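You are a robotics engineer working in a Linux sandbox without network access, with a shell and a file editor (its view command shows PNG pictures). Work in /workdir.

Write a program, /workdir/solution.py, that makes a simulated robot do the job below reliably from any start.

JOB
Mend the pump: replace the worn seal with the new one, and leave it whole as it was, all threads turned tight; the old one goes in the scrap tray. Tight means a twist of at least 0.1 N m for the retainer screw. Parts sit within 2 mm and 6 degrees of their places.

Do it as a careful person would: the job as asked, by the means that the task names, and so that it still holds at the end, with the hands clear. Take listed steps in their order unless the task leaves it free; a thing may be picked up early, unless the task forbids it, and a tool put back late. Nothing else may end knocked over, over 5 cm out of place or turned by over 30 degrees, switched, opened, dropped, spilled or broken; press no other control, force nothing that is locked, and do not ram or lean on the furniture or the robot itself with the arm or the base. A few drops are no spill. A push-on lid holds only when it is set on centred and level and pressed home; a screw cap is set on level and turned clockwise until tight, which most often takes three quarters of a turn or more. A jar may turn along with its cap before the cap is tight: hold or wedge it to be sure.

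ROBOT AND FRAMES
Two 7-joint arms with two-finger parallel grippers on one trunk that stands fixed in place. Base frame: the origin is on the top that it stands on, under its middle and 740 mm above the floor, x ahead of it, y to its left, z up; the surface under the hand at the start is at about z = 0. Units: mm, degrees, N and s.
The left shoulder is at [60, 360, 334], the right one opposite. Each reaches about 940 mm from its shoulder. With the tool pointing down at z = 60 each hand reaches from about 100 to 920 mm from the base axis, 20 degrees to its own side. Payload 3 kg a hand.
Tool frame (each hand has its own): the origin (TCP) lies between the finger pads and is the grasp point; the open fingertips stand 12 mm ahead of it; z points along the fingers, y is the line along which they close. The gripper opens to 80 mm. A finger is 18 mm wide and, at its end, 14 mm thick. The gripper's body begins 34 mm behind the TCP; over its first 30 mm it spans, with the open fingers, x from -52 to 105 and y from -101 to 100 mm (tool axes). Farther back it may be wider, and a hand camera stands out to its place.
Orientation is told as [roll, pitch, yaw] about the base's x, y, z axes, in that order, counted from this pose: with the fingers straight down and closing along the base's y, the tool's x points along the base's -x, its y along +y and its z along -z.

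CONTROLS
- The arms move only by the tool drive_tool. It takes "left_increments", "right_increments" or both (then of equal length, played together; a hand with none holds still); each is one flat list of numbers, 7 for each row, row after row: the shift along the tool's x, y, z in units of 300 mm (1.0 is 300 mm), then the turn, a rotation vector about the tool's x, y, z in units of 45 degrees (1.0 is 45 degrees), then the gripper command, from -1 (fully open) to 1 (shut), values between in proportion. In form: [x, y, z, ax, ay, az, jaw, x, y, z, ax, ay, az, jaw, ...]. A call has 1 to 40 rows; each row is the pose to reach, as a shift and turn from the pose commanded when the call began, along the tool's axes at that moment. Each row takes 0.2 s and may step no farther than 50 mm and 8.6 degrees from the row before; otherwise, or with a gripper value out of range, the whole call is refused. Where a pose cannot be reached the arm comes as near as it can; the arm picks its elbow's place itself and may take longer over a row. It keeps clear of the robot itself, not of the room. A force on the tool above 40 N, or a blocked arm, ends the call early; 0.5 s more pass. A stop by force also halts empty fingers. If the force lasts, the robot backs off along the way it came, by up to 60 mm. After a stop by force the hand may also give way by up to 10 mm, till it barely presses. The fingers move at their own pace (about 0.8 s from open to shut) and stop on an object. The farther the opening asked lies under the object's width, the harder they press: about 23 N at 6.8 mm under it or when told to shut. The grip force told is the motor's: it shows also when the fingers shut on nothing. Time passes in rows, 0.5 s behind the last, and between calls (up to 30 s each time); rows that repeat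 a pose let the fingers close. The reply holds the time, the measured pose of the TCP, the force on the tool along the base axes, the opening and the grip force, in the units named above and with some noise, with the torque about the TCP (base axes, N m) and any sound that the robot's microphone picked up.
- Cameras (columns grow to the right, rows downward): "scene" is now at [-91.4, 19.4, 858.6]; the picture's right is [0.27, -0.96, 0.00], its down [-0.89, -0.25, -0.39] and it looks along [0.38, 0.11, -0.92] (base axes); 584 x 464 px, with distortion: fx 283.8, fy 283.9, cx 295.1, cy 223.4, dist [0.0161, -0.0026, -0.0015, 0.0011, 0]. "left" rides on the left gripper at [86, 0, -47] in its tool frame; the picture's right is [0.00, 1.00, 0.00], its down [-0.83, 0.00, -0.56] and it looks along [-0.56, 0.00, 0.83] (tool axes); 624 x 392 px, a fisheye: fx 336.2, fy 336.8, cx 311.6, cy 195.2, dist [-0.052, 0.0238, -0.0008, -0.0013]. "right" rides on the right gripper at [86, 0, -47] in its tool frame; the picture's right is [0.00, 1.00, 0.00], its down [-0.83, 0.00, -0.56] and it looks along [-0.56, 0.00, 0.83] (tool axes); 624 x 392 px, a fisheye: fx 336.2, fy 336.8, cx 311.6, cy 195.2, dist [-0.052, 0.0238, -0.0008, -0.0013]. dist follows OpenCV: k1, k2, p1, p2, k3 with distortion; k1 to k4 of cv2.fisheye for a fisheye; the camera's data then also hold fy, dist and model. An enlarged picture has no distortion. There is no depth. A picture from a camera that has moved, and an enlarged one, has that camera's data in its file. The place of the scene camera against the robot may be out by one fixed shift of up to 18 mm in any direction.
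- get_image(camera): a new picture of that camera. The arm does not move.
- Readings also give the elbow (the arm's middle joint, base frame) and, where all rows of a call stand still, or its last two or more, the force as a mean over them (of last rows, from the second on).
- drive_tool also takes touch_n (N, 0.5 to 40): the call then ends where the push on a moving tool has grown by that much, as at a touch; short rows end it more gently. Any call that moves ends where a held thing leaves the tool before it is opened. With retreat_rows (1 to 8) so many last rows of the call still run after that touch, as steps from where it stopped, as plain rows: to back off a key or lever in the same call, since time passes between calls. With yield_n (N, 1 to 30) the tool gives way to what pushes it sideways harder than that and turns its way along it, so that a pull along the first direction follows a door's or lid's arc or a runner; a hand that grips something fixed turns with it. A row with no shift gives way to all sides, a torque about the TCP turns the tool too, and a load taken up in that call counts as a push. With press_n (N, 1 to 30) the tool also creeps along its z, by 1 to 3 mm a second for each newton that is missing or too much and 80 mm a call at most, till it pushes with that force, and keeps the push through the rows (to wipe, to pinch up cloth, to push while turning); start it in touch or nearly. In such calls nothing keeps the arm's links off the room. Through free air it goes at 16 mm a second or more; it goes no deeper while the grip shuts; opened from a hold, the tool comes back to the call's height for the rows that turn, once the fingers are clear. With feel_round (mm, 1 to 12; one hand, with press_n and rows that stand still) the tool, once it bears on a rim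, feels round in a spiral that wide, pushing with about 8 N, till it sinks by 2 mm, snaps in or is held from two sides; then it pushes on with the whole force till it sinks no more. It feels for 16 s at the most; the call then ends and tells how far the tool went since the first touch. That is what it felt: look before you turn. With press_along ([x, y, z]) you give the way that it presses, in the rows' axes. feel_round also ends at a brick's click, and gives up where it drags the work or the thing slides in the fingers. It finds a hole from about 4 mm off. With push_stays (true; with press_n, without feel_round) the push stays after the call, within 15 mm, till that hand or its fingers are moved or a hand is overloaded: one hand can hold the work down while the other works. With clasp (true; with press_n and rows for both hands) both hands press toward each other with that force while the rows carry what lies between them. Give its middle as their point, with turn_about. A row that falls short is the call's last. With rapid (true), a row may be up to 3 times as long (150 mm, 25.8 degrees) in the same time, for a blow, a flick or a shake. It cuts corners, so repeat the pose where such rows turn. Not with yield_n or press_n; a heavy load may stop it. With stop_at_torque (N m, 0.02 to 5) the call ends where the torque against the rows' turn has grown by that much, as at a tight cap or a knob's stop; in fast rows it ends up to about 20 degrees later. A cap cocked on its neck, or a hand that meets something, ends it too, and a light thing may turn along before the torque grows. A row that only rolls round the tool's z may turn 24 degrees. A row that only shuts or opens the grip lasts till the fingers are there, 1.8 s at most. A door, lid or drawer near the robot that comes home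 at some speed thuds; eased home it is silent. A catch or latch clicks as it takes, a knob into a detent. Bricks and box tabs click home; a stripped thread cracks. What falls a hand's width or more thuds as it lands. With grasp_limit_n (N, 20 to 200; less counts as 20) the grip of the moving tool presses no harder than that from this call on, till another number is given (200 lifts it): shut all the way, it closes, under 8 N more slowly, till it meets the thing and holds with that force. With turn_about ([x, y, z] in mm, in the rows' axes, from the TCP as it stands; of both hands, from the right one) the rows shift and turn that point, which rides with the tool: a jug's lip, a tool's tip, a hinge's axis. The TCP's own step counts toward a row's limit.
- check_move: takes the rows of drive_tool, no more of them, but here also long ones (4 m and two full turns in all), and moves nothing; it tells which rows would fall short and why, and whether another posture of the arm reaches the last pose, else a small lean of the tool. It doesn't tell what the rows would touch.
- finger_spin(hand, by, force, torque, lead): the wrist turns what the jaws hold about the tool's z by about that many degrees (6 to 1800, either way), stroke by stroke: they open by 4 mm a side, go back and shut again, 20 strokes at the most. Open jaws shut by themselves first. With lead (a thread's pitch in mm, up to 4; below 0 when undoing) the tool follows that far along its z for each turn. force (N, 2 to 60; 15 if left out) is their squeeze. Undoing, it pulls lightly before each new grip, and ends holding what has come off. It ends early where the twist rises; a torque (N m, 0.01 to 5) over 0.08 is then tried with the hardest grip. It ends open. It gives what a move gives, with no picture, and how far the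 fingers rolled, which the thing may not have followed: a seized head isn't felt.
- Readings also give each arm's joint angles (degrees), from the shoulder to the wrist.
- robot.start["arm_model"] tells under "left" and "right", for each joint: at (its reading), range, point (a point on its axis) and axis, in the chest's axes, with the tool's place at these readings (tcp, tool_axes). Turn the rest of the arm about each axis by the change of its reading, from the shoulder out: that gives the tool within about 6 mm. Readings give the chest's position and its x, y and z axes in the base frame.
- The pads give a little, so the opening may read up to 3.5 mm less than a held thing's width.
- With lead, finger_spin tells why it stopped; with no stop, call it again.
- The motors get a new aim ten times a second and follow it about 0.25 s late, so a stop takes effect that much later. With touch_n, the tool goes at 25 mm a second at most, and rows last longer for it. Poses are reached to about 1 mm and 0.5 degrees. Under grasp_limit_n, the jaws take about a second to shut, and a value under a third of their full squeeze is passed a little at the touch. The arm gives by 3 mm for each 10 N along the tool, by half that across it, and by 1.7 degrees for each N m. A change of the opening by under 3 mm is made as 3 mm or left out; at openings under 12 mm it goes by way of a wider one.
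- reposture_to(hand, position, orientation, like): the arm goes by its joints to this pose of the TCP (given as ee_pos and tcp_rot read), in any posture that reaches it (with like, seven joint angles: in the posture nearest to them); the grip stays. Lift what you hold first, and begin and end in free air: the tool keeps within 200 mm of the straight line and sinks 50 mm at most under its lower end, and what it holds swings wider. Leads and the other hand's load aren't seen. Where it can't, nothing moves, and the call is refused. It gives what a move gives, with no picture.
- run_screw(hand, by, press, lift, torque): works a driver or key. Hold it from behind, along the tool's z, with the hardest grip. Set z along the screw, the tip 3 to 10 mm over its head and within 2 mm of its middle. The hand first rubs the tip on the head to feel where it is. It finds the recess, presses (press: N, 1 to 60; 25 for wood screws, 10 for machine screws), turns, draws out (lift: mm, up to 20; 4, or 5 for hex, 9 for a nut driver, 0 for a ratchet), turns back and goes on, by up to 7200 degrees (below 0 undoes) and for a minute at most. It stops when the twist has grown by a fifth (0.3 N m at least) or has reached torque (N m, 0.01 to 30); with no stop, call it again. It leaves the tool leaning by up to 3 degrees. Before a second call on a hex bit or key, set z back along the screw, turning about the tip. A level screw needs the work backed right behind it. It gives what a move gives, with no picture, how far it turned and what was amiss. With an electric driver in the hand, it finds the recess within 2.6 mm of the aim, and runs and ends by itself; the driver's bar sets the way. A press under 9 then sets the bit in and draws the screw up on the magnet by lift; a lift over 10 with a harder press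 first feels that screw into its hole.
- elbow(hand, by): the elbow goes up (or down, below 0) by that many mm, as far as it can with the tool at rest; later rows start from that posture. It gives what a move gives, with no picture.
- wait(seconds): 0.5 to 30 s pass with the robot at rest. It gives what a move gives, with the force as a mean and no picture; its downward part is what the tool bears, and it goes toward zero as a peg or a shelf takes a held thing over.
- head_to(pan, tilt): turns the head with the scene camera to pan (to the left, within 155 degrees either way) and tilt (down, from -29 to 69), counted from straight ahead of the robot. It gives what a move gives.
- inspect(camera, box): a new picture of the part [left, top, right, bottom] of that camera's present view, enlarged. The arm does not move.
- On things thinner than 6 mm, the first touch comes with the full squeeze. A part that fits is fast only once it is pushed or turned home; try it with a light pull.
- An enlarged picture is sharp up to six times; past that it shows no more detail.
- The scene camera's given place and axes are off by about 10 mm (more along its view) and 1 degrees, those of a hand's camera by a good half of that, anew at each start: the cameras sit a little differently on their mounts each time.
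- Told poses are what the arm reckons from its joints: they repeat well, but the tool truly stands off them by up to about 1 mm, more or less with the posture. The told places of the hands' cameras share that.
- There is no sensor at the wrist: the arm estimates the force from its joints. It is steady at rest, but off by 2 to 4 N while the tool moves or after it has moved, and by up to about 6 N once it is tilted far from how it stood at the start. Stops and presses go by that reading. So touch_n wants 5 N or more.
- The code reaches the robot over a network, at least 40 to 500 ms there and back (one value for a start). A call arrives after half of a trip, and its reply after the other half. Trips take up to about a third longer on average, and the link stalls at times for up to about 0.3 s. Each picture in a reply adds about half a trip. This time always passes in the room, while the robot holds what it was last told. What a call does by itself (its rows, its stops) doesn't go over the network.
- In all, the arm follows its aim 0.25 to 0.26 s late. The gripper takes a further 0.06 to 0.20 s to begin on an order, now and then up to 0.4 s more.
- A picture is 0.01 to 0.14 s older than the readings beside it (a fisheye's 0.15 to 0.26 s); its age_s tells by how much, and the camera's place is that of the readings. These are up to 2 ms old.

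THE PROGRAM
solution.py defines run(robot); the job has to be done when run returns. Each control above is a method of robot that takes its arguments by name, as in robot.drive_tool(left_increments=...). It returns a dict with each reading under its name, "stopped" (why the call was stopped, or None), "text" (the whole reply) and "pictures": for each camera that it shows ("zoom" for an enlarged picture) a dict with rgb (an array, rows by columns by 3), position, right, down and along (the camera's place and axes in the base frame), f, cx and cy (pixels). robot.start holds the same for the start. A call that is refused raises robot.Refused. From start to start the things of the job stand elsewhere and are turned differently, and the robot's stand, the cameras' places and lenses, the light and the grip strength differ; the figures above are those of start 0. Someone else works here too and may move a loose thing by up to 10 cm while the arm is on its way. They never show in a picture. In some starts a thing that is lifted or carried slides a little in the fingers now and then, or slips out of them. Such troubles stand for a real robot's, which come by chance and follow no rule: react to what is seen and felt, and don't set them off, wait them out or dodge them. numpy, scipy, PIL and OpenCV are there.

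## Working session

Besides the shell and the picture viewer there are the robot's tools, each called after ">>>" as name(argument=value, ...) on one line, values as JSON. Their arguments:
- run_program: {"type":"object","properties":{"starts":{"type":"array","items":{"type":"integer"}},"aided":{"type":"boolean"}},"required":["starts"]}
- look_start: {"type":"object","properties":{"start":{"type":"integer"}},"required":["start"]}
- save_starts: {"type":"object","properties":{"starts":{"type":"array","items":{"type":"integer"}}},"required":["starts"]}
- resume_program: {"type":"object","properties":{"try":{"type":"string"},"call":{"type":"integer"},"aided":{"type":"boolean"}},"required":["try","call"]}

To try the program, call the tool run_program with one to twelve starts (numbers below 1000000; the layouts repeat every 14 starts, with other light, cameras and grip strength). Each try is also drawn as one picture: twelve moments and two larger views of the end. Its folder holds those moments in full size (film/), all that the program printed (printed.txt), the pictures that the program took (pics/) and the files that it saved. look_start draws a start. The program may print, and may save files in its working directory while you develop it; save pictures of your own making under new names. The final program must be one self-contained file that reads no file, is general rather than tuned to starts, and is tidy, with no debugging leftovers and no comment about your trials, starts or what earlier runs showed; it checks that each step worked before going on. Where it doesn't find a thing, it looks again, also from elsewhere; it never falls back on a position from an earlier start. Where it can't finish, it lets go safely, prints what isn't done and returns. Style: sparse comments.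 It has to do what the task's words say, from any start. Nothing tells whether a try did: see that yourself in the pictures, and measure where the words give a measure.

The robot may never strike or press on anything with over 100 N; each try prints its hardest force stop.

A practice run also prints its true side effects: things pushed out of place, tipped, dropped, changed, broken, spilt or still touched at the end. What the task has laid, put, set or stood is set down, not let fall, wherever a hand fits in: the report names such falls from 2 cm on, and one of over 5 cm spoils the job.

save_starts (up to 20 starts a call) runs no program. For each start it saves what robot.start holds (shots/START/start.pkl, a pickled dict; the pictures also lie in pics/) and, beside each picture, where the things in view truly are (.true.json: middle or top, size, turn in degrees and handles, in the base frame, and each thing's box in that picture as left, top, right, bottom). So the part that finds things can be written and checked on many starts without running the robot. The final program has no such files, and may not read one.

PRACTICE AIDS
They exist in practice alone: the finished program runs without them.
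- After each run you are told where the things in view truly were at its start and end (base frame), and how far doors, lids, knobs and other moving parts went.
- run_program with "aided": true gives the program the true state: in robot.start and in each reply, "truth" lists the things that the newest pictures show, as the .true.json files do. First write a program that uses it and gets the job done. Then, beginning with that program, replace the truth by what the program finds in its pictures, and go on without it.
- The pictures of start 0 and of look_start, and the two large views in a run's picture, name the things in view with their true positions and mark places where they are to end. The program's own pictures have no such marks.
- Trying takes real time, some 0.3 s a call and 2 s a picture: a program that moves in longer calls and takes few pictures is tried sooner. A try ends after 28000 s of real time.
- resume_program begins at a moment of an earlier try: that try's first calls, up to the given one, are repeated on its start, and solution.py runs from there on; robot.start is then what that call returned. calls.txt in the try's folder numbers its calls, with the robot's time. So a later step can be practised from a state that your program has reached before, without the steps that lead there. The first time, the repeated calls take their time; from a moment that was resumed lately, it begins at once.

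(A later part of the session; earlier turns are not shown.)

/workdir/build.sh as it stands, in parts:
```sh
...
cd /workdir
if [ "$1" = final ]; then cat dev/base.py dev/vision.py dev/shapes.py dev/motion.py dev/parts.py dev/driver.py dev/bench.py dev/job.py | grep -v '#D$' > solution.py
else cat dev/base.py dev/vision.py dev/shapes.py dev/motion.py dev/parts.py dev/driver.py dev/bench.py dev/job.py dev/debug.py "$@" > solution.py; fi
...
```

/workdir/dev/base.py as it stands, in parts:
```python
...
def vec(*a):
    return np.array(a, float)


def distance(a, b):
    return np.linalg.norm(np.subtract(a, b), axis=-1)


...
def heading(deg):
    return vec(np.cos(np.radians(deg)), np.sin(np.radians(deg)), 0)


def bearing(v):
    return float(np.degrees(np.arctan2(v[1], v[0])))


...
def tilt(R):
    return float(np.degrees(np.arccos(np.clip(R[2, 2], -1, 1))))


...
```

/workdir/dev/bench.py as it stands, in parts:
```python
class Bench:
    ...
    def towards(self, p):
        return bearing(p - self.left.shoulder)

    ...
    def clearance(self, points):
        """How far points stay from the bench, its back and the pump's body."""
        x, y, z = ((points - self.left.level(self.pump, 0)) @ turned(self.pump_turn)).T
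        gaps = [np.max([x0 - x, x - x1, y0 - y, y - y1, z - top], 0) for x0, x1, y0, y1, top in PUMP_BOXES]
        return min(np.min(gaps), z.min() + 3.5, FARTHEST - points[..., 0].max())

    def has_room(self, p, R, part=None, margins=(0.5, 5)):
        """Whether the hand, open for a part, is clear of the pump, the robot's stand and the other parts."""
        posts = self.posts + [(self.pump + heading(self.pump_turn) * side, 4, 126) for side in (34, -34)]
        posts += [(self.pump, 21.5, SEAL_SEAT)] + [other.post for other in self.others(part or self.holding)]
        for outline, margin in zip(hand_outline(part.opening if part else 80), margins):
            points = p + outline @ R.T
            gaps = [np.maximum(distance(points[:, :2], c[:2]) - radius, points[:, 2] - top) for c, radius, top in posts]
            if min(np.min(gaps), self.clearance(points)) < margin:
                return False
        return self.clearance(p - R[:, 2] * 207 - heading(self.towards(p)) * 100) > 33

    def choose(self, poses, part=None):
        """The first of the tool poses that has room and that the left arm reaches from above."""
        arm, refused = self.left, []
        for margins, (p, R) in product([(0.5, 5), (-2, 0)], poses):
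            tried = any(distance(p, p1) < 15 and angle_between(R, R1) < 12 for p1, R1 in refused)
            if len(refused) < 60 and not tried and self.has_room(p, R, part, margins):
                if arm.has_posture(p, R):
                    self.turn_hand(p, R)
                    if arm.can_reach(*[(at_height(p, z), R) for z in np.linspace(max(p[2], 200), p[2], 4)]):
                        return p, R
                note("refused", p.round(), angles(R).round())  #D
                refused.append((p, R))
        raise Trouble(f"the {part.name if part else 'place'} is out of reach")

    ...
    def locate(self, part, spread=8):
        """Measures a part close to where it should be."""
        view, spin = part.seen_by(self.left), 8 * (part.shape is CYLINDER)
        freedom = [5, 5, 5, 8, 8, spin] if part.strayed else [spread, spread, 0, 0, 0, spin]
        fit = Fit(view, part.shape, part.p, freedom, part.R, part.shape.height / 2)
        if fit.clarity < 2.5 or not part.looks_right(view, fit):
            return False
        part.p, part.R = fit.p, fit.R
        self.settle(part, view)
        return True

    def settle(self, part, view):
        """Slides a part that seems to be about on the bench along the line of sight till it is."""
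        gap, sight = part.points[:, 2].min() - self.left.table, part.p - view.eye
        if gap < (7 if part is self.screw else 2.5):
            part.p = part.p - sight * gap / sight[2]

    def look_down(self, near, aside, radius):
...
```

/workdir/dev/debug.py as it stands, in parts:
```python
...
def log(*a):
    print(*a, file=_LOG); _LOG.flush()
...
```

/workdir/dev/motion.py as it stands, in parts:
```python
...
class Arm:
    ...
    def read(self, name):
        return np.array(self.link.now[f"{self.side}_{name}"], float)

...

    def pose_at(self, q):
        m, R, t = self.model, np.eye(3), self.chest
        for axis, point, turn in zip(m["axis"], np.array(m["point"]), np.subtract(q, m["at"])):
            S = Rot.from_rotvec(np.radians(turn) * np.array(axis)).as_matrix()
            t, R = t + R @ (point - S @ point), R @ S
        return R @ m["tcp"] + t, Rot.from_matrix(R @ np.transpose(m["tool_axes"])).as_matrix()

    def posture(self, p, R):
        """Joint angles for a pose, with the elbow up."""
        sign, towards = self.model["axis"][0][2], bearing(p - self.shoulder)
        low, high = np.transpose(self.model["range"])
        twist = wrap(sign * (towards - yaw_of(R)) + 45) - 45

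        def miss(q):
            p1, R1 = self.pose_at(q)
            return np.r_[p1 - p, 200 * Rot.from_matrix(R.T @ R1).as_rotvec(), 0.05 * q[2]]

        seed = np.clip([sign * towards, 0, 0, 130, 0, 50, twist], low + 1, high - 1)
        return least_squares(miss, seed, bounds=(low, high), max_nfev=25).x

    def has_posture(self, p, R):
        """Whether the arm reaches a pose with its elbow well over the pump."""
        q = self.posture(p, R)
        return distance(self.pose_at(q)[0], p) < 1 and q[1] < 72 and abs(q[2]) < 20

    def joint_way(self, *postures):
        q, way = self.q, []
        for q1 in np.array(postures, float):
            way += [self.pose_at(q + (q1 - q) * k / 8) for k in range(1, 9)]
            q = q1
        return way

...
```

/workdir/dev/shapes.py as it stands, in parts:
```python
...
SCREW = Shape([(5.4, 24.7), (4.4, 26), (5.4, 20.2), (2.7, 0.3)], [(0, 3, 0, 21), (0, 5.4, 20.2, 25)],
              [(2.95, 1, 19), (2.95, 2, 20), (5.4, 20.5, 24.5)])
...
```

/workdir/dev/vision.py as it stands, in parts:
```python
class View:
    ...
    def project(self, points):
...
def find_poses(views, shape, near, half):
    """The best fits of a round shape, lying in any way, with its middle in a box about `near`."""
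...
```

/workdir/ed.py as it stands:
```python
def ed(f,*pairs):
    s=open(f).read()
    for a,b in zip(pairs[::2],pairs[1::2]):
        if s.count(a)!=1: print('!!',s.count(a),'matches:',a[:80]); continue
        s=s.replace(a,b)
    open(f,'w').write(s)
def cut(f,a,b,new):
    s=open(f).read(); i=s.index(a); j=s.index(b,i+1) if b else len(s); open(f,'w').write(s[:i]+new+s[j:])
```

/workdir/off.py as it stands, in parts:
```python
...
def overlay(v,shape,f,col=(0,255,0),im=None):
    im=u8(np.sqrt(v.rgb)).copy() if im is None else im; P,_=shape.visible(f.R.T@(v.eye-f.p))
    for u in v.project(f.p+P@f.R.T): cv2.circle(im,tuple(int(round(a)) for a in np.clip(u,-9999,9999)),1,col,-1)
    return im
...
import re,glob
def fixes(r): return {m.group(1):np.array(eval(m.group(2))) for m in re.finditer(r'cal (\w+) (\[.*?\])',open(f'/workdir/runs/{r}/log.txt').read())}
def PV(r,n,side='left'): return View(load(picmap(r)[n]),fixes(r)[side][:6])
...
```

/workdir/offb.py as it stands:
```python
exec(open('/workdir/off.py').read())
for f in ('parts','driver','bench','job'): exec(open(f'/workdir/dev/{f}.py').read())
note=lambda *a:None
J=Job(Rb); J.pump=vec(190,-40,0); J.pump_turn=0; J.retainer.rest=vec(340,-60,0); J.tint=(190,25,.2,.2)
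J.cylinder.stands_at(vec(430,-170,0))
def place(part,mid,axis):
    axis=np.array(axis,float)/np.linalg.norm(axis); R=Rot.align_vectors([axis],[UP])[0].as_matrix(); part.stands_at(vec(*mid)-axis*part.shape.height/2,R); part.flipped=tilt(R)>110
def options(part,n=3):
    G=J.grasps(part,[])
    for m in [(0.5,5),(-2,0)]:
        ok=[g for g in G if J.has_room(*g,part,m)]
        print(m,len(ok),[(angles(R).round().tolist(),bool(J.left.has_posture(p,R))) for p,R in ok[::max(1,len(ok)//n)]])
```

View /workdir/pics/m.png

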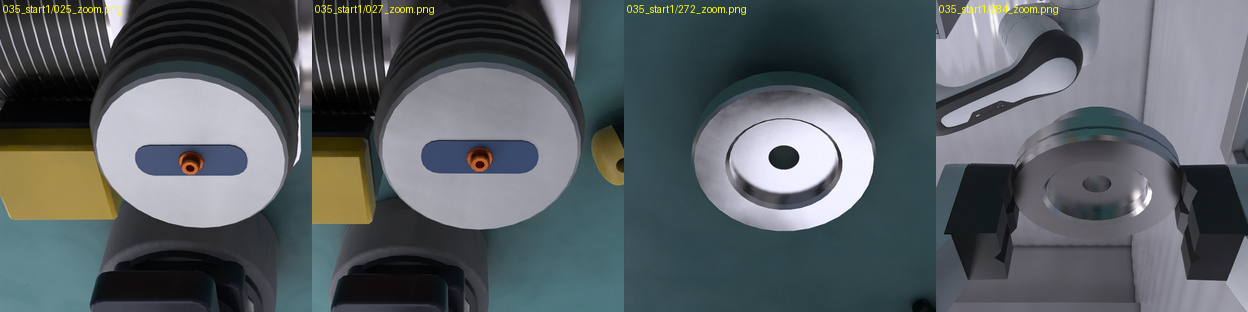

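```bash
cd /workdir; python3 - <<'E'
from ed import *
cut('dev/motion.py','    def pose_at(self','    def posture(self','''    def shifted(self, q):
        """How the first joints, at these angles, turn and shift the rest of the arm's model."""
        m, R, t = self.model, np.eye(3), self.chest
        for axis, point, angle, at in zip(m["axis"], np.array(m["point"]), q, m["at"]):
            S = Rot.from_rotvec(np.radians(angle - at) * np.array(axis)).as_matrix()
            t, R = t + R @ (point - S @ point), R @ S
        return t, R

    def pose_at(self, q):
        t, R = self.shifted(q)
        return R @ self.model["tcp"] + t, Rot.from_matrix(R @ np.transpose(self.model["tool_axes"])).as_matrix()

    def wrist_at(self, q):
        """Points along the wrist's cross axis, on the side where the forearm bulges."""
        t, R = self.shifted(q[:5])
        return t + (self.model["point"][5] + np.outer([0, 40, 80], self.model["axis"][5])) @ R.T

''')
exec(open('offb.py').read())
def cl(q,pump):
    J.pump=vec(*pump,0); t,R=J.left.shifted(q[:5]); m=J.left.model
    return [int(J.clearance(t+R@(np.array(m['point'][5])+s*np.array(m['axis'][5])))) for s in (-80,-40,0,40,80)], (t+R@m['point'][5]).round()
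print('contacts')
for q,p in (([39,19,4,152,5,1,-197],(190,-40)),([40,15,5,150,-12,15,-138],(190,-40)),([64,28,-4,130,-77,15,-69],(190,-40)),([61,27,-2,138,8,14,-154],(190,-90)),([63,28,-4,136,8,16,-123],(190,-90))): print(cl(q,p))
for r,p in (('031_start112',(190,-40)),('031_start114',(190,-90)),('031_start124',(140,-90)),('031_start123',(190,-90))):
    Q=[(int(m.group(1)),eval(m.group(2))) for m in re.finditer(r'(?m)^(\d+) drive l .* q (\[.*?\])',open(f'runs/{r}/log.txt').read())]
    A=np.array([cl(q,p)[0] for _,q in Q]); print(r,A.min(0),[Q[k][0] for k in A.argmin(0)])
E
```

```text
contacts
([15, 30, 55, 79, 104], array([295., 139., 240.]))
([39, 40, 60, 93, 127], array([300., 119., 269.]))
([16, 43, 70, 98, 125], array([280., -23., 250.]))
([27, 2, 24, 55, 86], array([264.,  21., 229.]))
([35, 11, 29, 60, 92], array([269.,  12., 229.]))
031_start112 [ 62  44  45  77 110] [211, 211, 152, 152, 152]
031_start114 [ 60  42  54  89 121] [178, 178, 117, 117, 160]
031_start124 [ 59  42  59  96 119] [168, 168, 169, 108, 40]
031_start123 [ 63  46  56  91 121] [178, 178, 117, 117, 39]
```

```bash
cd /workdir; python3 - <<'E'
from ed import *
ed('dev/motion.py','''        """Points along the wrist's cross axis, on the side where the forearm bulges."""
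        t, R = self.shifted(q[:5])
        return t + (self.model["point"][5] + np.outer([0, 40, 80], self.model["axis"][5])) @ R.T
''','''        """The middle of the forearm's bulge beside the wrist."""
        t, R = self.shifted(q[:5])
        return t + R @ (self.model["point"][5] - 75 * vec(*self.model["axis"][5]))
''')
cut('dev/motion.py','    def has_posture','    def joint_way','')
ed('dev/bench.py','''        return self.clearance(p - R[:, 2] * 207 - heading(self.towards(p)) * 100) > 33
''','''        return True

    def has_posture(self, p, R):
        """Whether the left arm reaches a pose with its elbow and wrist clear of the pump."""
        q = self.left.posture(p, R)
        return (distance(self.left.pose_at(q)[0], p) < 1 and q[1] < 72 and abs(q[2]) < 20
                and self.clearance(self.left.wrist_at(q)) > 45)
''','if arm.has_posture(p, R):','if self.has_posture(p, R):','len(refused) < 60','len(refused) < 120')
ed('offb.py','J.left.has_posture','J.has_posture')
exec(open('offb.py').read())
ims=[]
def ins(r,n): return [int(l.split()[0]) for l in open(f'runs/{r}/log.txt') if re.match(r'\d+ inspect left',l) and int(l.split()[0])<=n][-2:]
for r,n,near in (('035_start2',364,(281,-101,13)),('035_start3',557,(453,-39,13)),('035_start3',613,(442,-43,13)),('034_start2',358,(276,-135,13))):
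    V=[PV(r,k) for k in ins(r,n)]; F=find_poses(V,SCREW,vec(*near),[26,26,20])
    print(r,ins(r,n),[(round(f.score,2),f.count,round(tilt(f.R)),round(bearing(f.R[:,2]))) for f in F[:4]])
    for v in V:
        u=v.project(F[0].p+F[0].R[:,2]*13).astype(int); ims.append(cv2.resize(overlay(v,SCREW,F[0])[u[1]-100:u[1]+100,u[0]-100:u[0]+100],(300,300)))
from PIL import Image
Image.fromarray(np.vstack([np.hstack(ims[::2]),np.hstack(ims[1::2])])).save('pics/m.png')
E
```

```text
035_start2 [360, 363] [(0.43, 202, 167, 163), (0.41, 213, 104, -156), (0.41, 220, 112, -157), (0.39, 206, 153, 51)]
035_start3 [539, 542] [(0.0, 0, 0, 0), (0.0, 0, 22, 157), (0.0, 0, 24, -65), (0.0, 0, 25, 72)]Traceback (most recent call last):
  File "<stdin>", line 27, in <module>
cv2.error: OpenCV(4.12.0) /io/opencv/modules/imgproc/src/resize.cpp:4208: error: (-215:Assertion failed) !ssize.empty() in function 'resize'
```

View /workdir/pics/m.png

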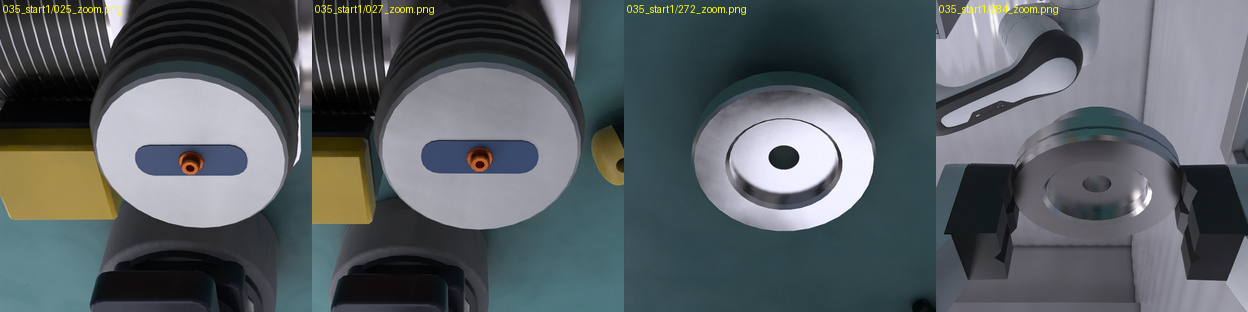

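```bash
cd /workdir && ls && wc -l dev/*.py && cat build.sh
```

```text
__pycache__
build.sh
dev
dev_v1
ed.py
ev.sh
last.sh
lg.py
mont.py
nt.sh
off.py
offb.py
pics
pm.py
runs
shots
slides.py
solution.py
start0
t1.py
t2.py
tags.py
   101 dev/base.py
   391 dev/bench.py
    22 dev/ddrop.py
    54 dev/debug.py
   296 dev/driver.py
    34 dev/drops.py
    25 dev/e1.py
    18 dev/e2.py
    31 dev/e3.py
    20 dev/e4.py
    16 dev/e5.py
    43 dev/e6.py
     9 dev/e7.py
    21 dev/e8.py
     3 dev/e9.py
    54 dev/exp1.py
    23 dev/exp2.py
    31 dev/h.py
   218 dev/job.py
    98 dev/lib0.py
   200 dev/motion.py
   178 dev/motion_old.py
    60 dev/parts.py
   104 dev/shapes.py
   153 dev/t1.py
   154 dev/t2.py
   232 dev/vision.py
   162 dev/x.py
  2751 total
#!/bin/bash
# build.sh [final|extra files]
cd /workdir
if [ "$1" = final ]; then cat dev/base.py dev/vision.py dev/shapes.py dev/motion.py dev/parts.py dev/driver.py dev/bench.py dev/job.py | grep -v '#D$' > solution.py
else cat dev/base.py dev/vision.py dev/shapes.py dev/motion.py dev/parts.py dev/driver.py dev/bench.py dev/job.py dev/debug.py "$@" > solution.py; fi
python3 -m py_compile solution.py; wc -l solution.py
```

```bash
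cd /workdir && cat dev/base.py dev/vision.py dev/shapes.py
```

```text
from contextlib import suppress
from functools import cache, cached_property
from itertools import product

import cv2
import numpy as np
from scipy.optimize import least_squares
from scipy.spatial.transform import Rotation as Rot

UP = np.array([0.0, 0.0, 1.0])
DOWN = np.diag([-1.0, 1.0, -1.0])
FLIP = np.diag([1.0, -1.0, -1.0])


class Trouble(Exception):
    """A step did not work and cannot be put right."""


class Dropped(Trouble):
    """The hand has lost what it held."""


def vec(*a):
    return np.array(a, float)


def distance(a, b):
    return np.linalg.norm(np.subtract(a, b), axis=-1)


def at_height(p, z):
    return vec(p[0], p[1], z)


def heading(deg):
    return vec(np.cos(np.radians(deg)), np.sin(np.radians(deg)), 0)


def bearing(v):
    return float(np.degrees(np.arctan2(v[1], v[0])))


def wrap(deg, period=360):
    return (deg + period / 2) % period - period / 2


def frame(yaw, pitch=0.0, roll=0.0):
    return Rot.from_euler("xyz", [roll, pitch, yaw], degrees=True).as_matrix() @ DOWN


def turned(yaw):
    return frame(yaw) @ DOWN


def leaning(towards, lean, yaw):
    """The tool pointing down, with its wrist leant towards a bearing."""
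    return Rot.from_rotvec(heading(towards + 90) * lean, degrees=True).as_matrix() @ frame(yaw)


def yaw_of(R):
    """The yaw of the nearest pose in which the tool points down."""
    return bearing([R[1, 1] - R[0, 0], -R[1, 0] - R[0, 1]])


def tilt(R):
    return float(np.degrees(np.arccos(np.clip(R[2, 2], -1, 1))))


def angle_between(R, S):
    return float(np.degrees(np.arccos(np.clip((np.sum(R * S) - 1) / 2, -1, 1))))


def angles(R):
    return Rot.from_matrix(R @ DOWN).as_euler("xyz", degrees=True)


# Heights over the bench.
CYLINDER_SEAT, SEAL_SEAT, RETAINER_SEAT = 110, 130, 131.7
SCREW_ENTERED, SCREW_TIGHT, SCREW_LOOSE = 138, 150, 156
STAND_TOP, TRAY_FLOOR, TRAY_RIM, BLOCK_TOP, DRIVER_TOP = 16, 4, 34, 70, 226
# The pump about its piston, as x and y ranges and a height.
PUMP_BOXES = [(-59, 55, -48, 170, 12), (-42, 42, -32, 152, 98), (-46, 46, -28, 28, 110),
              (-64, -30, 36, 84, 112), (-50, 50, 88, 155, 227)]

# Joint angles.
PARK = [15, -50, 0, 115, 0, 160, -45]
MIDWAY = [30, -20, 0, 120, 0, 80, -100]
WAITING = [25, -25, 0, 125, 0, 80, 0]
ELBOW_OUT = [28, 50, 72, 83, -49, 81, -78]

WORK_YAW = 120
FARTHEST = 660
CAMERA = vec(86, 0, -47)
# Where the right hand waits: empty, with the driver, and with the driver during a search.
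AWAY, HOLDING, ASIDE = ((vec(*p), frame(35)) for p in ([420, -560, 420], [560, -270, 380], [490, -400, 400]))
HAND_OVER = vec(450, 0, 350), frame(-90, -88)
STATION, REACHING = vec(390, -10, 532), frame(-105, -88)
OVERVIEWS = [(vec(20, -30, 330), frame(120, 30)), (vec(90, -60, 350), frame(180, 25))]
# Yaw, pitch, and how far the tool stands aside and back from what it looks at.
RIGHT_SIGHTINGS = [(30, 0, 0, 150), (90, 0, 50, 70), (120, 20, 0, 60), (180, 0, 0, 70), (180, -15, -40, 140)]
LEFT_SIGHTINGS = [(-90, 0, 0, 150), (180, -15, -40, 140), (180, 0, 0, 70), (120, 20, 0, 60), (100, 0, 50, 70)]


class View:
    """A picture and its camera; `fix` corrects the camera's place and axes."""

    def __init__(self, picture, fix=np.zeros(6)):
        self.picture, self.fix = picture, fix
        self.rgb = picture["rgb"].astype(np.float32) / 255 if "rgb" in picture else None
        axes = Rot.from_matrix([picture["right"], picture["down"], picture["along"]]).as_matrix()
        self.eye = picture["position"] + fix[:3] @ axes
        self.axes = Rot.from_rotvec(fix[3:], degrees=True).as_matrix() @ axes
        self.f = vec(picture["f"], picture.get("fy", picture["f"]))
        self.middle = vec(picture["cx"], picture["cy"])

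    def project(self, points):
        c = (np.asarray(points, float) - self.eye) @ self.axes.T
        xy = c[..., :2] / np.maximum(c[..., 2:], 1e-3)
        if "dist" in self.picture:
            k, r = self.picture["dist"], np.linalg.norm(xy, axis=-1, keepdims=True) + 1e-9
            t = np.arctan(r) if self.picture.get("model") == "fisheye" else np.minimum(r, 2)
            xy = xy * t / r * (1 + k[0] * t**2 + k[1] * t**4)
        return xy * self.f + self.middle

    def scale(self, point):
        """Pixels to the millimetre."""
        return self.f[0] / np.linalg.norm(point - self.eye)

    def sees(self, points):
        uv = self.project(points)
        return np.all((uv > 2) & (uv < vec(*self.rgb.shape[1::-1]) - 3), axis=-1)

    def blurred(self, sigma):
        return cv2.GaussianBlur(self.rgb, (0, 0), max(sigma, 0.6))

    @cached_property
    def field(self):
        return edge_field(self.blurred(1.2))

    def edges(self, sigma):
        """The edge field, widened so that a clear edge counts about 1."""
        sigma = max(sigma, 1.2)
        return cv2.GaussianBlur(self.field, (0, 0), sigma) * np.float32(2.5 * sigma)

    def colours(self, points, sigma=1.0):
        return sample(self.blurred(sigma), self.project(points), cv2.BORDER_CONSTANT)

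    def plan(self, centre, half, step, R=np.eye(3)):
        """The picture laid out on a plane: its colours and their places."""
        s = np.arange(-half, half + step / 2, step)
        grid = centre + s[:, None, None] * R[:, 0] + s[None, :, None] * R[:, 1]
        return self.colours(grid, 0.5 * step * self.scale(centre)), grid


def meeting(*lines):
    """The point nearest to lines that are each given by two points."""
    across = [np.eye(3) - np.outer(b - a, b - a) / distance(a, b) ** 2 for a, b in lines]
    return np.linalg.solve(sum(across), sum(A @ a for A, (a, _) in zip(across, lines)))


def sample(image, uv, border=cv2.BORDER_REPLICATE):
    flat = uv.reshape(-1, uv.shape[-2], 2).astype(np.float32)
    return cv2.remap(image, flat, None, cv2.INTER_LINEAR, borderMode=border).reshape(*uv.shape[:-1], -1)


def tinted(rgb, hue, spread, saturation, value=0.06):
    h, s, v = cv2.split(cv2.cvtColor(rgb.reshape(-1, 1, 3), cv2.COLOR_RGB2HSV))
    return ((np.abs(wrap(h - hue)) < spread) & (s > saturation) & (v > value)).reshape(rgb.shape[:-1])


class Blob:
    """The convex patch that a piece of a mask covers on a plan."""

    def __init__(self, outline, grid):
        hull = cv2.convexHull(outline)
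        inside = cv2.fillConvexPoly(np.zeros(grid.shape[:2], np.uint8), hull, 1) > 0
        self.points = grid[inside]
        self.centre = self.points.mean(0)
        self.along = np.linalg.eigh(np.cov(self.points.T))[1][:, -1]
        _, size, turn = cv2.minAreaRect(hull)
        self.width, self.length = (np.sort(size) + 1) * np.linalg.norm(grid[1, 0] - grid[0, 0])
        self.turn = wrap(-turn, 90)


def blobs(mask, grid, close=1, which=cv2.RETR_EXTERNAL):
    mask = cv2.morphologyEx(mask.astype(np.uint8), cv2.MORPH_OPEN, np.ones((3, 3)))
    mask = cv2.morphologyEx(mask, cv2.MORPH_CLOSE, cv2.getStructuringElement(cv2.MORPH_ELLIPSE, (close, close)))
    outlines = cv2.findContours(mask, which, cv2.CHAIN_APPROX_SIMPLE)[0]
    return [Blob(outline, grid) for outline in outlines if cv2.contourArea(outline) > 20]


class Shape:
    """A turned part: its rims (radius, height), solid rings, smooth sides (radius, foot, top) and further lines."""

    def __init__(self, rims=(), rings=(), sides=(), lines=()):
        self.lines = [circle(r, z) for r, z in rims] + list(lines)
        self.rims, self.rings, self.sides = rims, np.reshape(rings, (-1, 4)), sides
        self.points = np.vstack(self.lines)
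        self.height, self.radius = self.points[:, 2].max(), distance(self.points[:, :2], 0).max()

    def visible(self, eye):
        """The points of its edges that show from there, and their directions."""
        lines = self.lines + [stroke(side * r + UP * foot, side * r + UP * top) for r, foot, top in self.sides
                              for side in (heading(bearing(eye) + 90), heading(bearing(eye) - 90))]
        points, tangents = np.vstack(lines), np.vstack([np.gradient(line, axis=0) for line in lines])
        ray = (eye - points) / distance(eye, points)[:, None]
        on_ray = points + np.geomspace(0.8, 70, 40)[:, None, None] * ray
        r, z = np.hypot(on_ray[..., :1], on_ray[..., 1:2]), on_ray[..., 2:]
        inner, outer, foot, top = self.rings.T
        shown = ~np.any((r >= inner) & (r < outer - 0.2) & (z > foot) & (z < top - 0.2), axis=(0, 2))
        return points[shown], tangents[shown]

    def edges(self, view, p, R):
        """The points that a view shows, with the doubled directions of their edges in it."""
        points, tangents = self.visible(R.T @ (view.eye - p))
        way = view.project(p + (points + 0.1 * tangents) @ R.T) - view.project(p + points @ R.T)
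        doubled, shown = 2 * np.arctan2(way[:, 0], -way[:, 1]), view.sees(p + points @ R.T)
        return points[shown], np.c_[np.cos(doubled), np.sin(doubled)][shown]


def stroke(a, b, spacing=2.0):
    return np.linspace(vec(*a), vec(*b), 2 + int(distance(a, b) / spacing))


def circle(radius, z, centre=(0, 0), arc=(0, 360)):
    a = np.radians(np.arange(*arc, 360 / int(14 + 1.6 * radius)))
    return np.c_[centre[0] + radius * np.cos(a), centre[1] + radius * np.sin(a), np.full(len(a), z)]


def edge_field(rgb):
    """Thin edges, each as its strength times its doubled direction."""
    image = np.sqrt(rgb + 0.01)
    gx, gy = cv2.Sobel(image, cv2.CV_32F, 1, 0), cv2.Sobel(image, cv2.CV_32F, 0, 1)
    power = (gx**2 + gy**2).mean(-1) + 1e-12
    floor = 1.5 * np.median(np.sqrt(power)) + 0.008
    thin = cv2.Canny((gx * 4000).astype(np.int16), (gy * 4000).astype(np.int16),
                     2500 * floor, 4500 * floor, L2gradient=True) > 0
    field = np.dstack([(gx**2 - gy**2).mean(-1), 2 * (gx * gy).mean(-1)])
    return (field * (thin / (power + floor**2))[..., None]).astype(np.float32)


def peaks(values, grid, least):
    highest = (values == cv2.dilate(values, np.ones((15, 15)))) & (values > least)
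    return grid[highest][np.argsort(-values[highest])]


def sweep(view, shape, centre, half, count=4):
    """The likeliest places of a round shape that stands on the plane through centre."""
    total = 0
    for radius, z in shape.rims[:2]:
        step = np.clip(shape.rims[0][0] / 12, 0.6, 1.5)
        rgb, grid = view.plan(centre + UP * z, half, step)
        field = edge_field(cv2.GaussianBlur(rgb, (0, 0), 0.7))
        s = np.arange(-int(radius / step) - 4, int(radius / step) + 5)
        around = s[None] + 1j * s[:, None]
        ring = np.exp(2j * np.angle(around) - (abs(around) - radius / step) ** 2 / 2.5) * step / (2 * np.pi * radius)
        total = total + cv2.filter2D(field[..., 0], -1, ring.real) + cv2.filter2D(field[..., 1], -1, ring.imag)
    return peaks(total, grid, 0.3)[:count] - UP * z


def changes(before, now, centre, radius, ignored):
    """The places on the plane through centre where two pictures from one stance differ most."""
    old, new = np.sqrt(before.blurred(1)), np.sqrt(now.blurred(1))
    new, near = new * np.median(old / (new + 1e-3), axis=(0, 1)), np.ones((5, 5))
    change = np.clip(np.maximum(new - cv2.dilate(old, near), cv2.erode(old, near) - new).max(-1), 0, 0.2)
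    for p, size in ignored:
        cv2.circle(change, np.clip(now.project(p), -999, 1999).astype(int).tolist(), int(size * now.scale(p)), 0, -1)
    _, grid = now.plan(centre, 400, 2)
    change = sample(change, now.project(grid), cv2.BORDER_CONSTANT)[..., 0]
    spots = cv2.GaussianBlur(change, (0, 0), radius / 5) - cv2.GaussianBlur(change, (0, 0), radius)
    return list(peaks(spots, grid, 0.012)[:3])


class Fit:
    """The pose, within `spread` (mm and degrees, axes of R) of a guess, that lays a shape on the views' edges."""

    def __init__(self, views, shape, p, spread, R=np.eye(3), pivot=0.0):
        seen = [(view, *shape.edges(view, p, R)) for view in (views if isinstance(views, list) else [views])]
        self.p, self.R, self.score, self.count = p, R, 0.0, sum(len(points) for _, points, _ in seen)
        if min(len(points) for _, points, _ in seen) < 12:
            return

        def poses(x):
            turns = R @ Rot.from_rotvec(x[:, 3:], degrees=True).as_matrix()
            return p + x[:, :3] @ R.T + pivot * (R[:, 2] - turns[:, :, 2]), turns

        rng, spread = np.random.default_rng(0), np.r_[spread, np.zeros(6 - len(spread))]
        x = rng.uniform(-1, 1, (2500, 6)) * spread
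        x[:400] *= 0.25
        for blur in np.geomspace(np.clip(spread[:3].max() / 12, 0.4, 1.5), 0.15 * len(seen), 11):
            (places, turns), scores = poses(x), 0
            for view, points, wanted in seen:
                uv = view.project(places[:, None] + points @ turns.transpose(0, 2, 1))
                met = sample(view.edges(blur * view.scale(p)), uv, cv2.BORDER_CONSTANT)
                scores = scores + np.einsum("knc,nc->k", met, wanted) / len(points) / len(seen)
            best = x[np.argsort(-scores)[:30]]
            a, b, c = best[rng.integers(30, size=(3, 300))]
            jitter = rng.normal(size=(300, 6)) * blur * [0.5, 0.5, 0.5, 1.5, 1.5, 1.5]
            x = np.clip(np.vstack([best, a + rng.uniform(0, 0.9, (300, 1)) * (b - c) + jitter]), -spread, spread)
        (self.p,), (self.R,) = poses(best[:1])
        self.score = float(scores.max())

    @property
    def clarity(self):
        """How far the score stands over what chance gives for so many points."""
        return (self.score - 0.15) * np.sqrt(self.count)


def find_poses(views, shape, near, half):
    """The best fits of a round shape, lying in any way, with its middle in a box about `near`."""
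    grid = near + np.stack(np.meshgrid(*[np.arange(-h, h + 1, 2.0) for h in half]), -1)
    shrink = [1 / view.scale(near) for view in views]
    fields = [cv2.resize(view.edges((0.7 + shape.radius / 40) / k), None, fx=k, fy=k, interpolation=cv2.INTER_AREA)
              for view, k in zip(views, shrink)]
    places = [(view.project(grid) + 0.5) * k - 0.5 for view, k in zip(views, shrink)]
    guesses, middle, size = [], shape.height / 2, int(np.hypot(shape.radius, shape.height / 2) * 1.2) + 2
    for n in range(240):
        R, total = leaning(137.5 * n, np.degrees(np.arccos(1 - n / 119.5)), 0) @ DOWN, 0
        for view, k, field, uv in zip(views, shrink, fields, places):
            points, wanted = shape.edges(view, near - R[:, 2] * middle, R)
            offsets = view.project(near + (points - UP * middle) @ R.T) - view.project(near)
            stamp = np.zeros((2 * size + 1, 2 * size + 1, 2), np.float32)
            np.add.at(stamp, tuple(np.rint(offsets * k + size).astype(int).T[::-1]), wanted / max(len(points), 12))
            met = sum(cv2.filter2D(field[..., c], -1, stamp[..., c], borderType=cv2.BORDER_CONSTANT) for c in (0, 1))
            total = total + sample(met, uv, cv2.BORDER_CONSTANT)
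        guesses.append((total.max(), grid.reshape(-1, 3)[total.argmax()] - R[:, 2] * middle, R))
    fits = []
    while guesses and len(fits) < 8:
        _, p, R = max(guesses, key=lambda guess: guess[0])
        guesses = [guess for guess in guesses if guess[2][:, 2] @ R[:, 2] < 0.93]
        rough = Fit(views, shape, p, [6, 6, 6, 14, 14], R, middle)
        fits.append(Fit(views, shape, rough.p, [3, 3, 3, 6, 6], rough.R, middle))
    return sorted(fits, key=lambda fit: (0.35 - fit.score) * fit.count)


BLUE, GREEN, RED, ORANGE = (225, 22, 0.42), (132, 20, 0.45), (357, 14, 0.5), (28, 18, 0.3)
REED = [circle(5, 48.4, (0, 10), (0, 180)), circle(5, 48.4, (0, -10), (180, 360)),
        stroke((5, -10, 48.4), (5, 10, 48.4), 0.9), stroke((-5, -10, 48.4), (-5, 10, 48.4), 0.9)]
EAR = [stroke((27, 10, 0), (41, 10, 0)), stroke((27, -10, 0), (41, -10, 0)), stroke((43, -8, 0), (43, 8, 0)),
       circle(3.4, 0, (34, 0))]
EARS = [line * [side, 1, 1] + UP * z for line in EAR for side in (1, -1) for z in (0, 7)]
FINS = [(28.5, z) for z in (14.7, 16.8, 20.7, 22.8, 26.7, 28.8, 32.7, 34.8, 38.7)]
TURNING = ([(26, 47), (25, 48), (26, 42.2), (25.9, 0), (24, 0), (22, 2.2)] + FINS,
           [(0, 28.5, 14.7, 38.7), (0, 26, 14, 47), (0, 25, 14, 48), (22.1, 26, 2.2, 15), (24.1, 26, 0, 3)])
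BARREL = Shape(*TURNING)
TRIM = Shape(rings=TURNING[1], lines=REED + EARS)
CYLINDER = Shape(*TURNING, lines=REED + EARS)
PISTON = Shape([(10.1, 4.2), (11, 3.2), (3.8, 4.2), (2.8, 3.2)], [(3.8, 10.4, 0, 4.2), (3, 11, 0, 3.2)])
SEAL = Shape([(20.75, 8.5), (11.25, 2), (19.7, 8.2), (21.35, 1.2), (11.25, 0)],
             [(19.8, 21.4, 0, 7.5), (19.8, 20.8, 0, 8.4), (11.3, 21.4, 0, 2)])
LIP = Shape(lines=[circle(r, z, arc=(-65, 66)) for r, z in ((20.75, 8.5), (19.7, 8.2), (21.35, 1.2))])
RETAINER = Shape([(19.35, 5.9), (12.6, 15), (19.1, 0.5), (12.1, 0), (11.3, 0.8)],
                 [(12.2, 19.3, 0.6, 5.9), (0, 12.7, 3.5, 15)], [(12.6, 6, 15)])
SCREW = Shape([(5.4, 24.7), (4.4, 26), (5.4, 20.2), (2.7, 0.3)], [(0, 3, 0, 21), (0, 5.4, 20.2, 25)],
              [(2.95, 1, 19), (2.95, 2, 20), (5.4, 20.5, 24.5)])
CORNERS = [(42, 57, 0), (-42, 57, 0), (-42, -57, 0), (42, -57, 0)]
TRAY = Shape(lines=[stroke(CORNERS[k - 1], CORNERS[k], 3.5) for k in range(4)])
HOLE = Shape([(5.5, 0), (3.5, -2.6)])
HEAD = Shape([(5.4, -0.9), (4.4, 0.4)])
BIT = Shape(lines=[stroke((0, 2.85, 9), (0, 2.85, 20), 1.7), stroke((0, -2.85, 9), (0, -2.85, 20), 1.7),
                   circle(2.85, 9, arc=(-70, 71)), circle(2.85, 9, arc=(-60, 61))])


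def find_reed(view, near, half=35):
    """The blue valve reed on the cylinder's top."""
    rgb, grid = view.plan(near, half, 0.15)
    blue = cv2.GaussianBlur((rgb[..., 2] - rgb[..., 1]) / (rgb[..., 2] + rgb[..., 1] + 0.02), (0, 0), 1.5)
    found = [blob for level in np.arange(0.02, 0.16, 0.02) for blob in blobs(blue > level, grid, 15)
             if 25 < blob.length < 35 and 2.5 < blob.length / blob.width < 3.6]
    return found[(len(found) - 1) // 2] if found else None


def find_cross(view, near, half):
    """The white cross on the driver's top: its middle and its turn."""
    rgb, grid = view.plan(near, half, 1.0)
    blue = tinted(rgb, *BLUE)
    ring = cv2.circle(np.zeros((27, 27), np.float32), (13, 13), 12, 1)
    inside = cv2.filter2D(blue.astype(np.float32), -1, ring / ring.sum()) > 0.9
    if not (inside & ~blue).any():
        return None
    middle = grid[inside][rgb[inside, 0].argmax()]
    rgb, grid = view.plan(middle, 12, 0.15)
    points = grid[rgb[..., 0] > (np.median(rgb[..., 0]) + rgb[..., 0].max()) / 2]
    spokes = (points - points.mean(0)) @ [1, 1j, 0]
    return points.mean(0), np.degrees(np.angle((spokes**4).sum())) / 4


def find_tray(view, near, half):
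    rgb, grid = view.plan(near, half, 1.0)
    for blob in blobs(tinted(rgb, *RED), grid, 7):
        if 45 < blob.width < 125 and 80 < blob.length < 150:
            return blob
    return None


def find_handle(view, near, half):
    """The lying driver: the middle of its handle and the way to its tip."""
    rgb, grid = view.plan(near, half, 1.0)
    bar = grid[tinted(rgb, *RED) | tinted(rgb, *GREEN)]
    for blob in blobs(tinted(rgb, *BLUE), grid, 7):
        ahead, behind = (np.sum(distance(bar, blob.centre + blob.along * end) < 30) for end in (62, -62))
        if 95 < blob.length < 160 and 36 < blob.width < 80 and ahead != behind:
            return blob.centre, blob.along * np.sign(ahead - behind)
    return None


def mat_tint(view, near):
    hue, saturation, value = np.median(cv2.cvtColor(view.plan(near, 130, 4)[0], cv2.COLOR_RGB2HSV), axis=(0, 1))
    return hue, 25, 0.5 * saturation, 0.55 * value


def bare_bench(views, tint):
    """A test for whether places are empty: some view shows the bench's mat behind them."""
    mats = [tinted(view.blurred(0.6), *tint).astype(np.float32) for view in views]
    return lambda points: sum(sample(mat, view.project(points), cv2.BORDER_CONSTANT)[..., 0]
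                              for view, mat in zip(views, mats)) > 0.5


def islands(view, tint, centre, size):
    """The places of things of about this size that lie by themselves on the mat."""
    rgb, grid = view.plan(centre, 330, 1.2)
    return [blob.centre for blob in blobs(~tinted(rgb, *tint), grid, 1, cv2.RETR_LIST) if 0.4 < blob.length / size < 1.5]


def in_the_open(view, tint, place, radius):
    """Whether the mat or the tray shows around a place."""
    around = view.colours(place + circle(radius + 20, 0))
    return (tinted(around, *tint) | tinted(around, *RED)).mean() > 0.3


def free_spot(view, wish, taken):
    _, grid = view.plan(wish, 200, 4)
    room = 4 * cv2.distanceTransform(bare_bench([view], mat_tint(view, wish))(grid).astype(np.uint8), cv2.DIST_L2, 5)
    for p in taken:
        room = np.minimum(room, distance(grid, p) - 55)
    merit = np.minimum(room, 50) - 0.1 * distance(grid, wish)
    return grid.reshape(-1, 3)[merit.argmax()]
```

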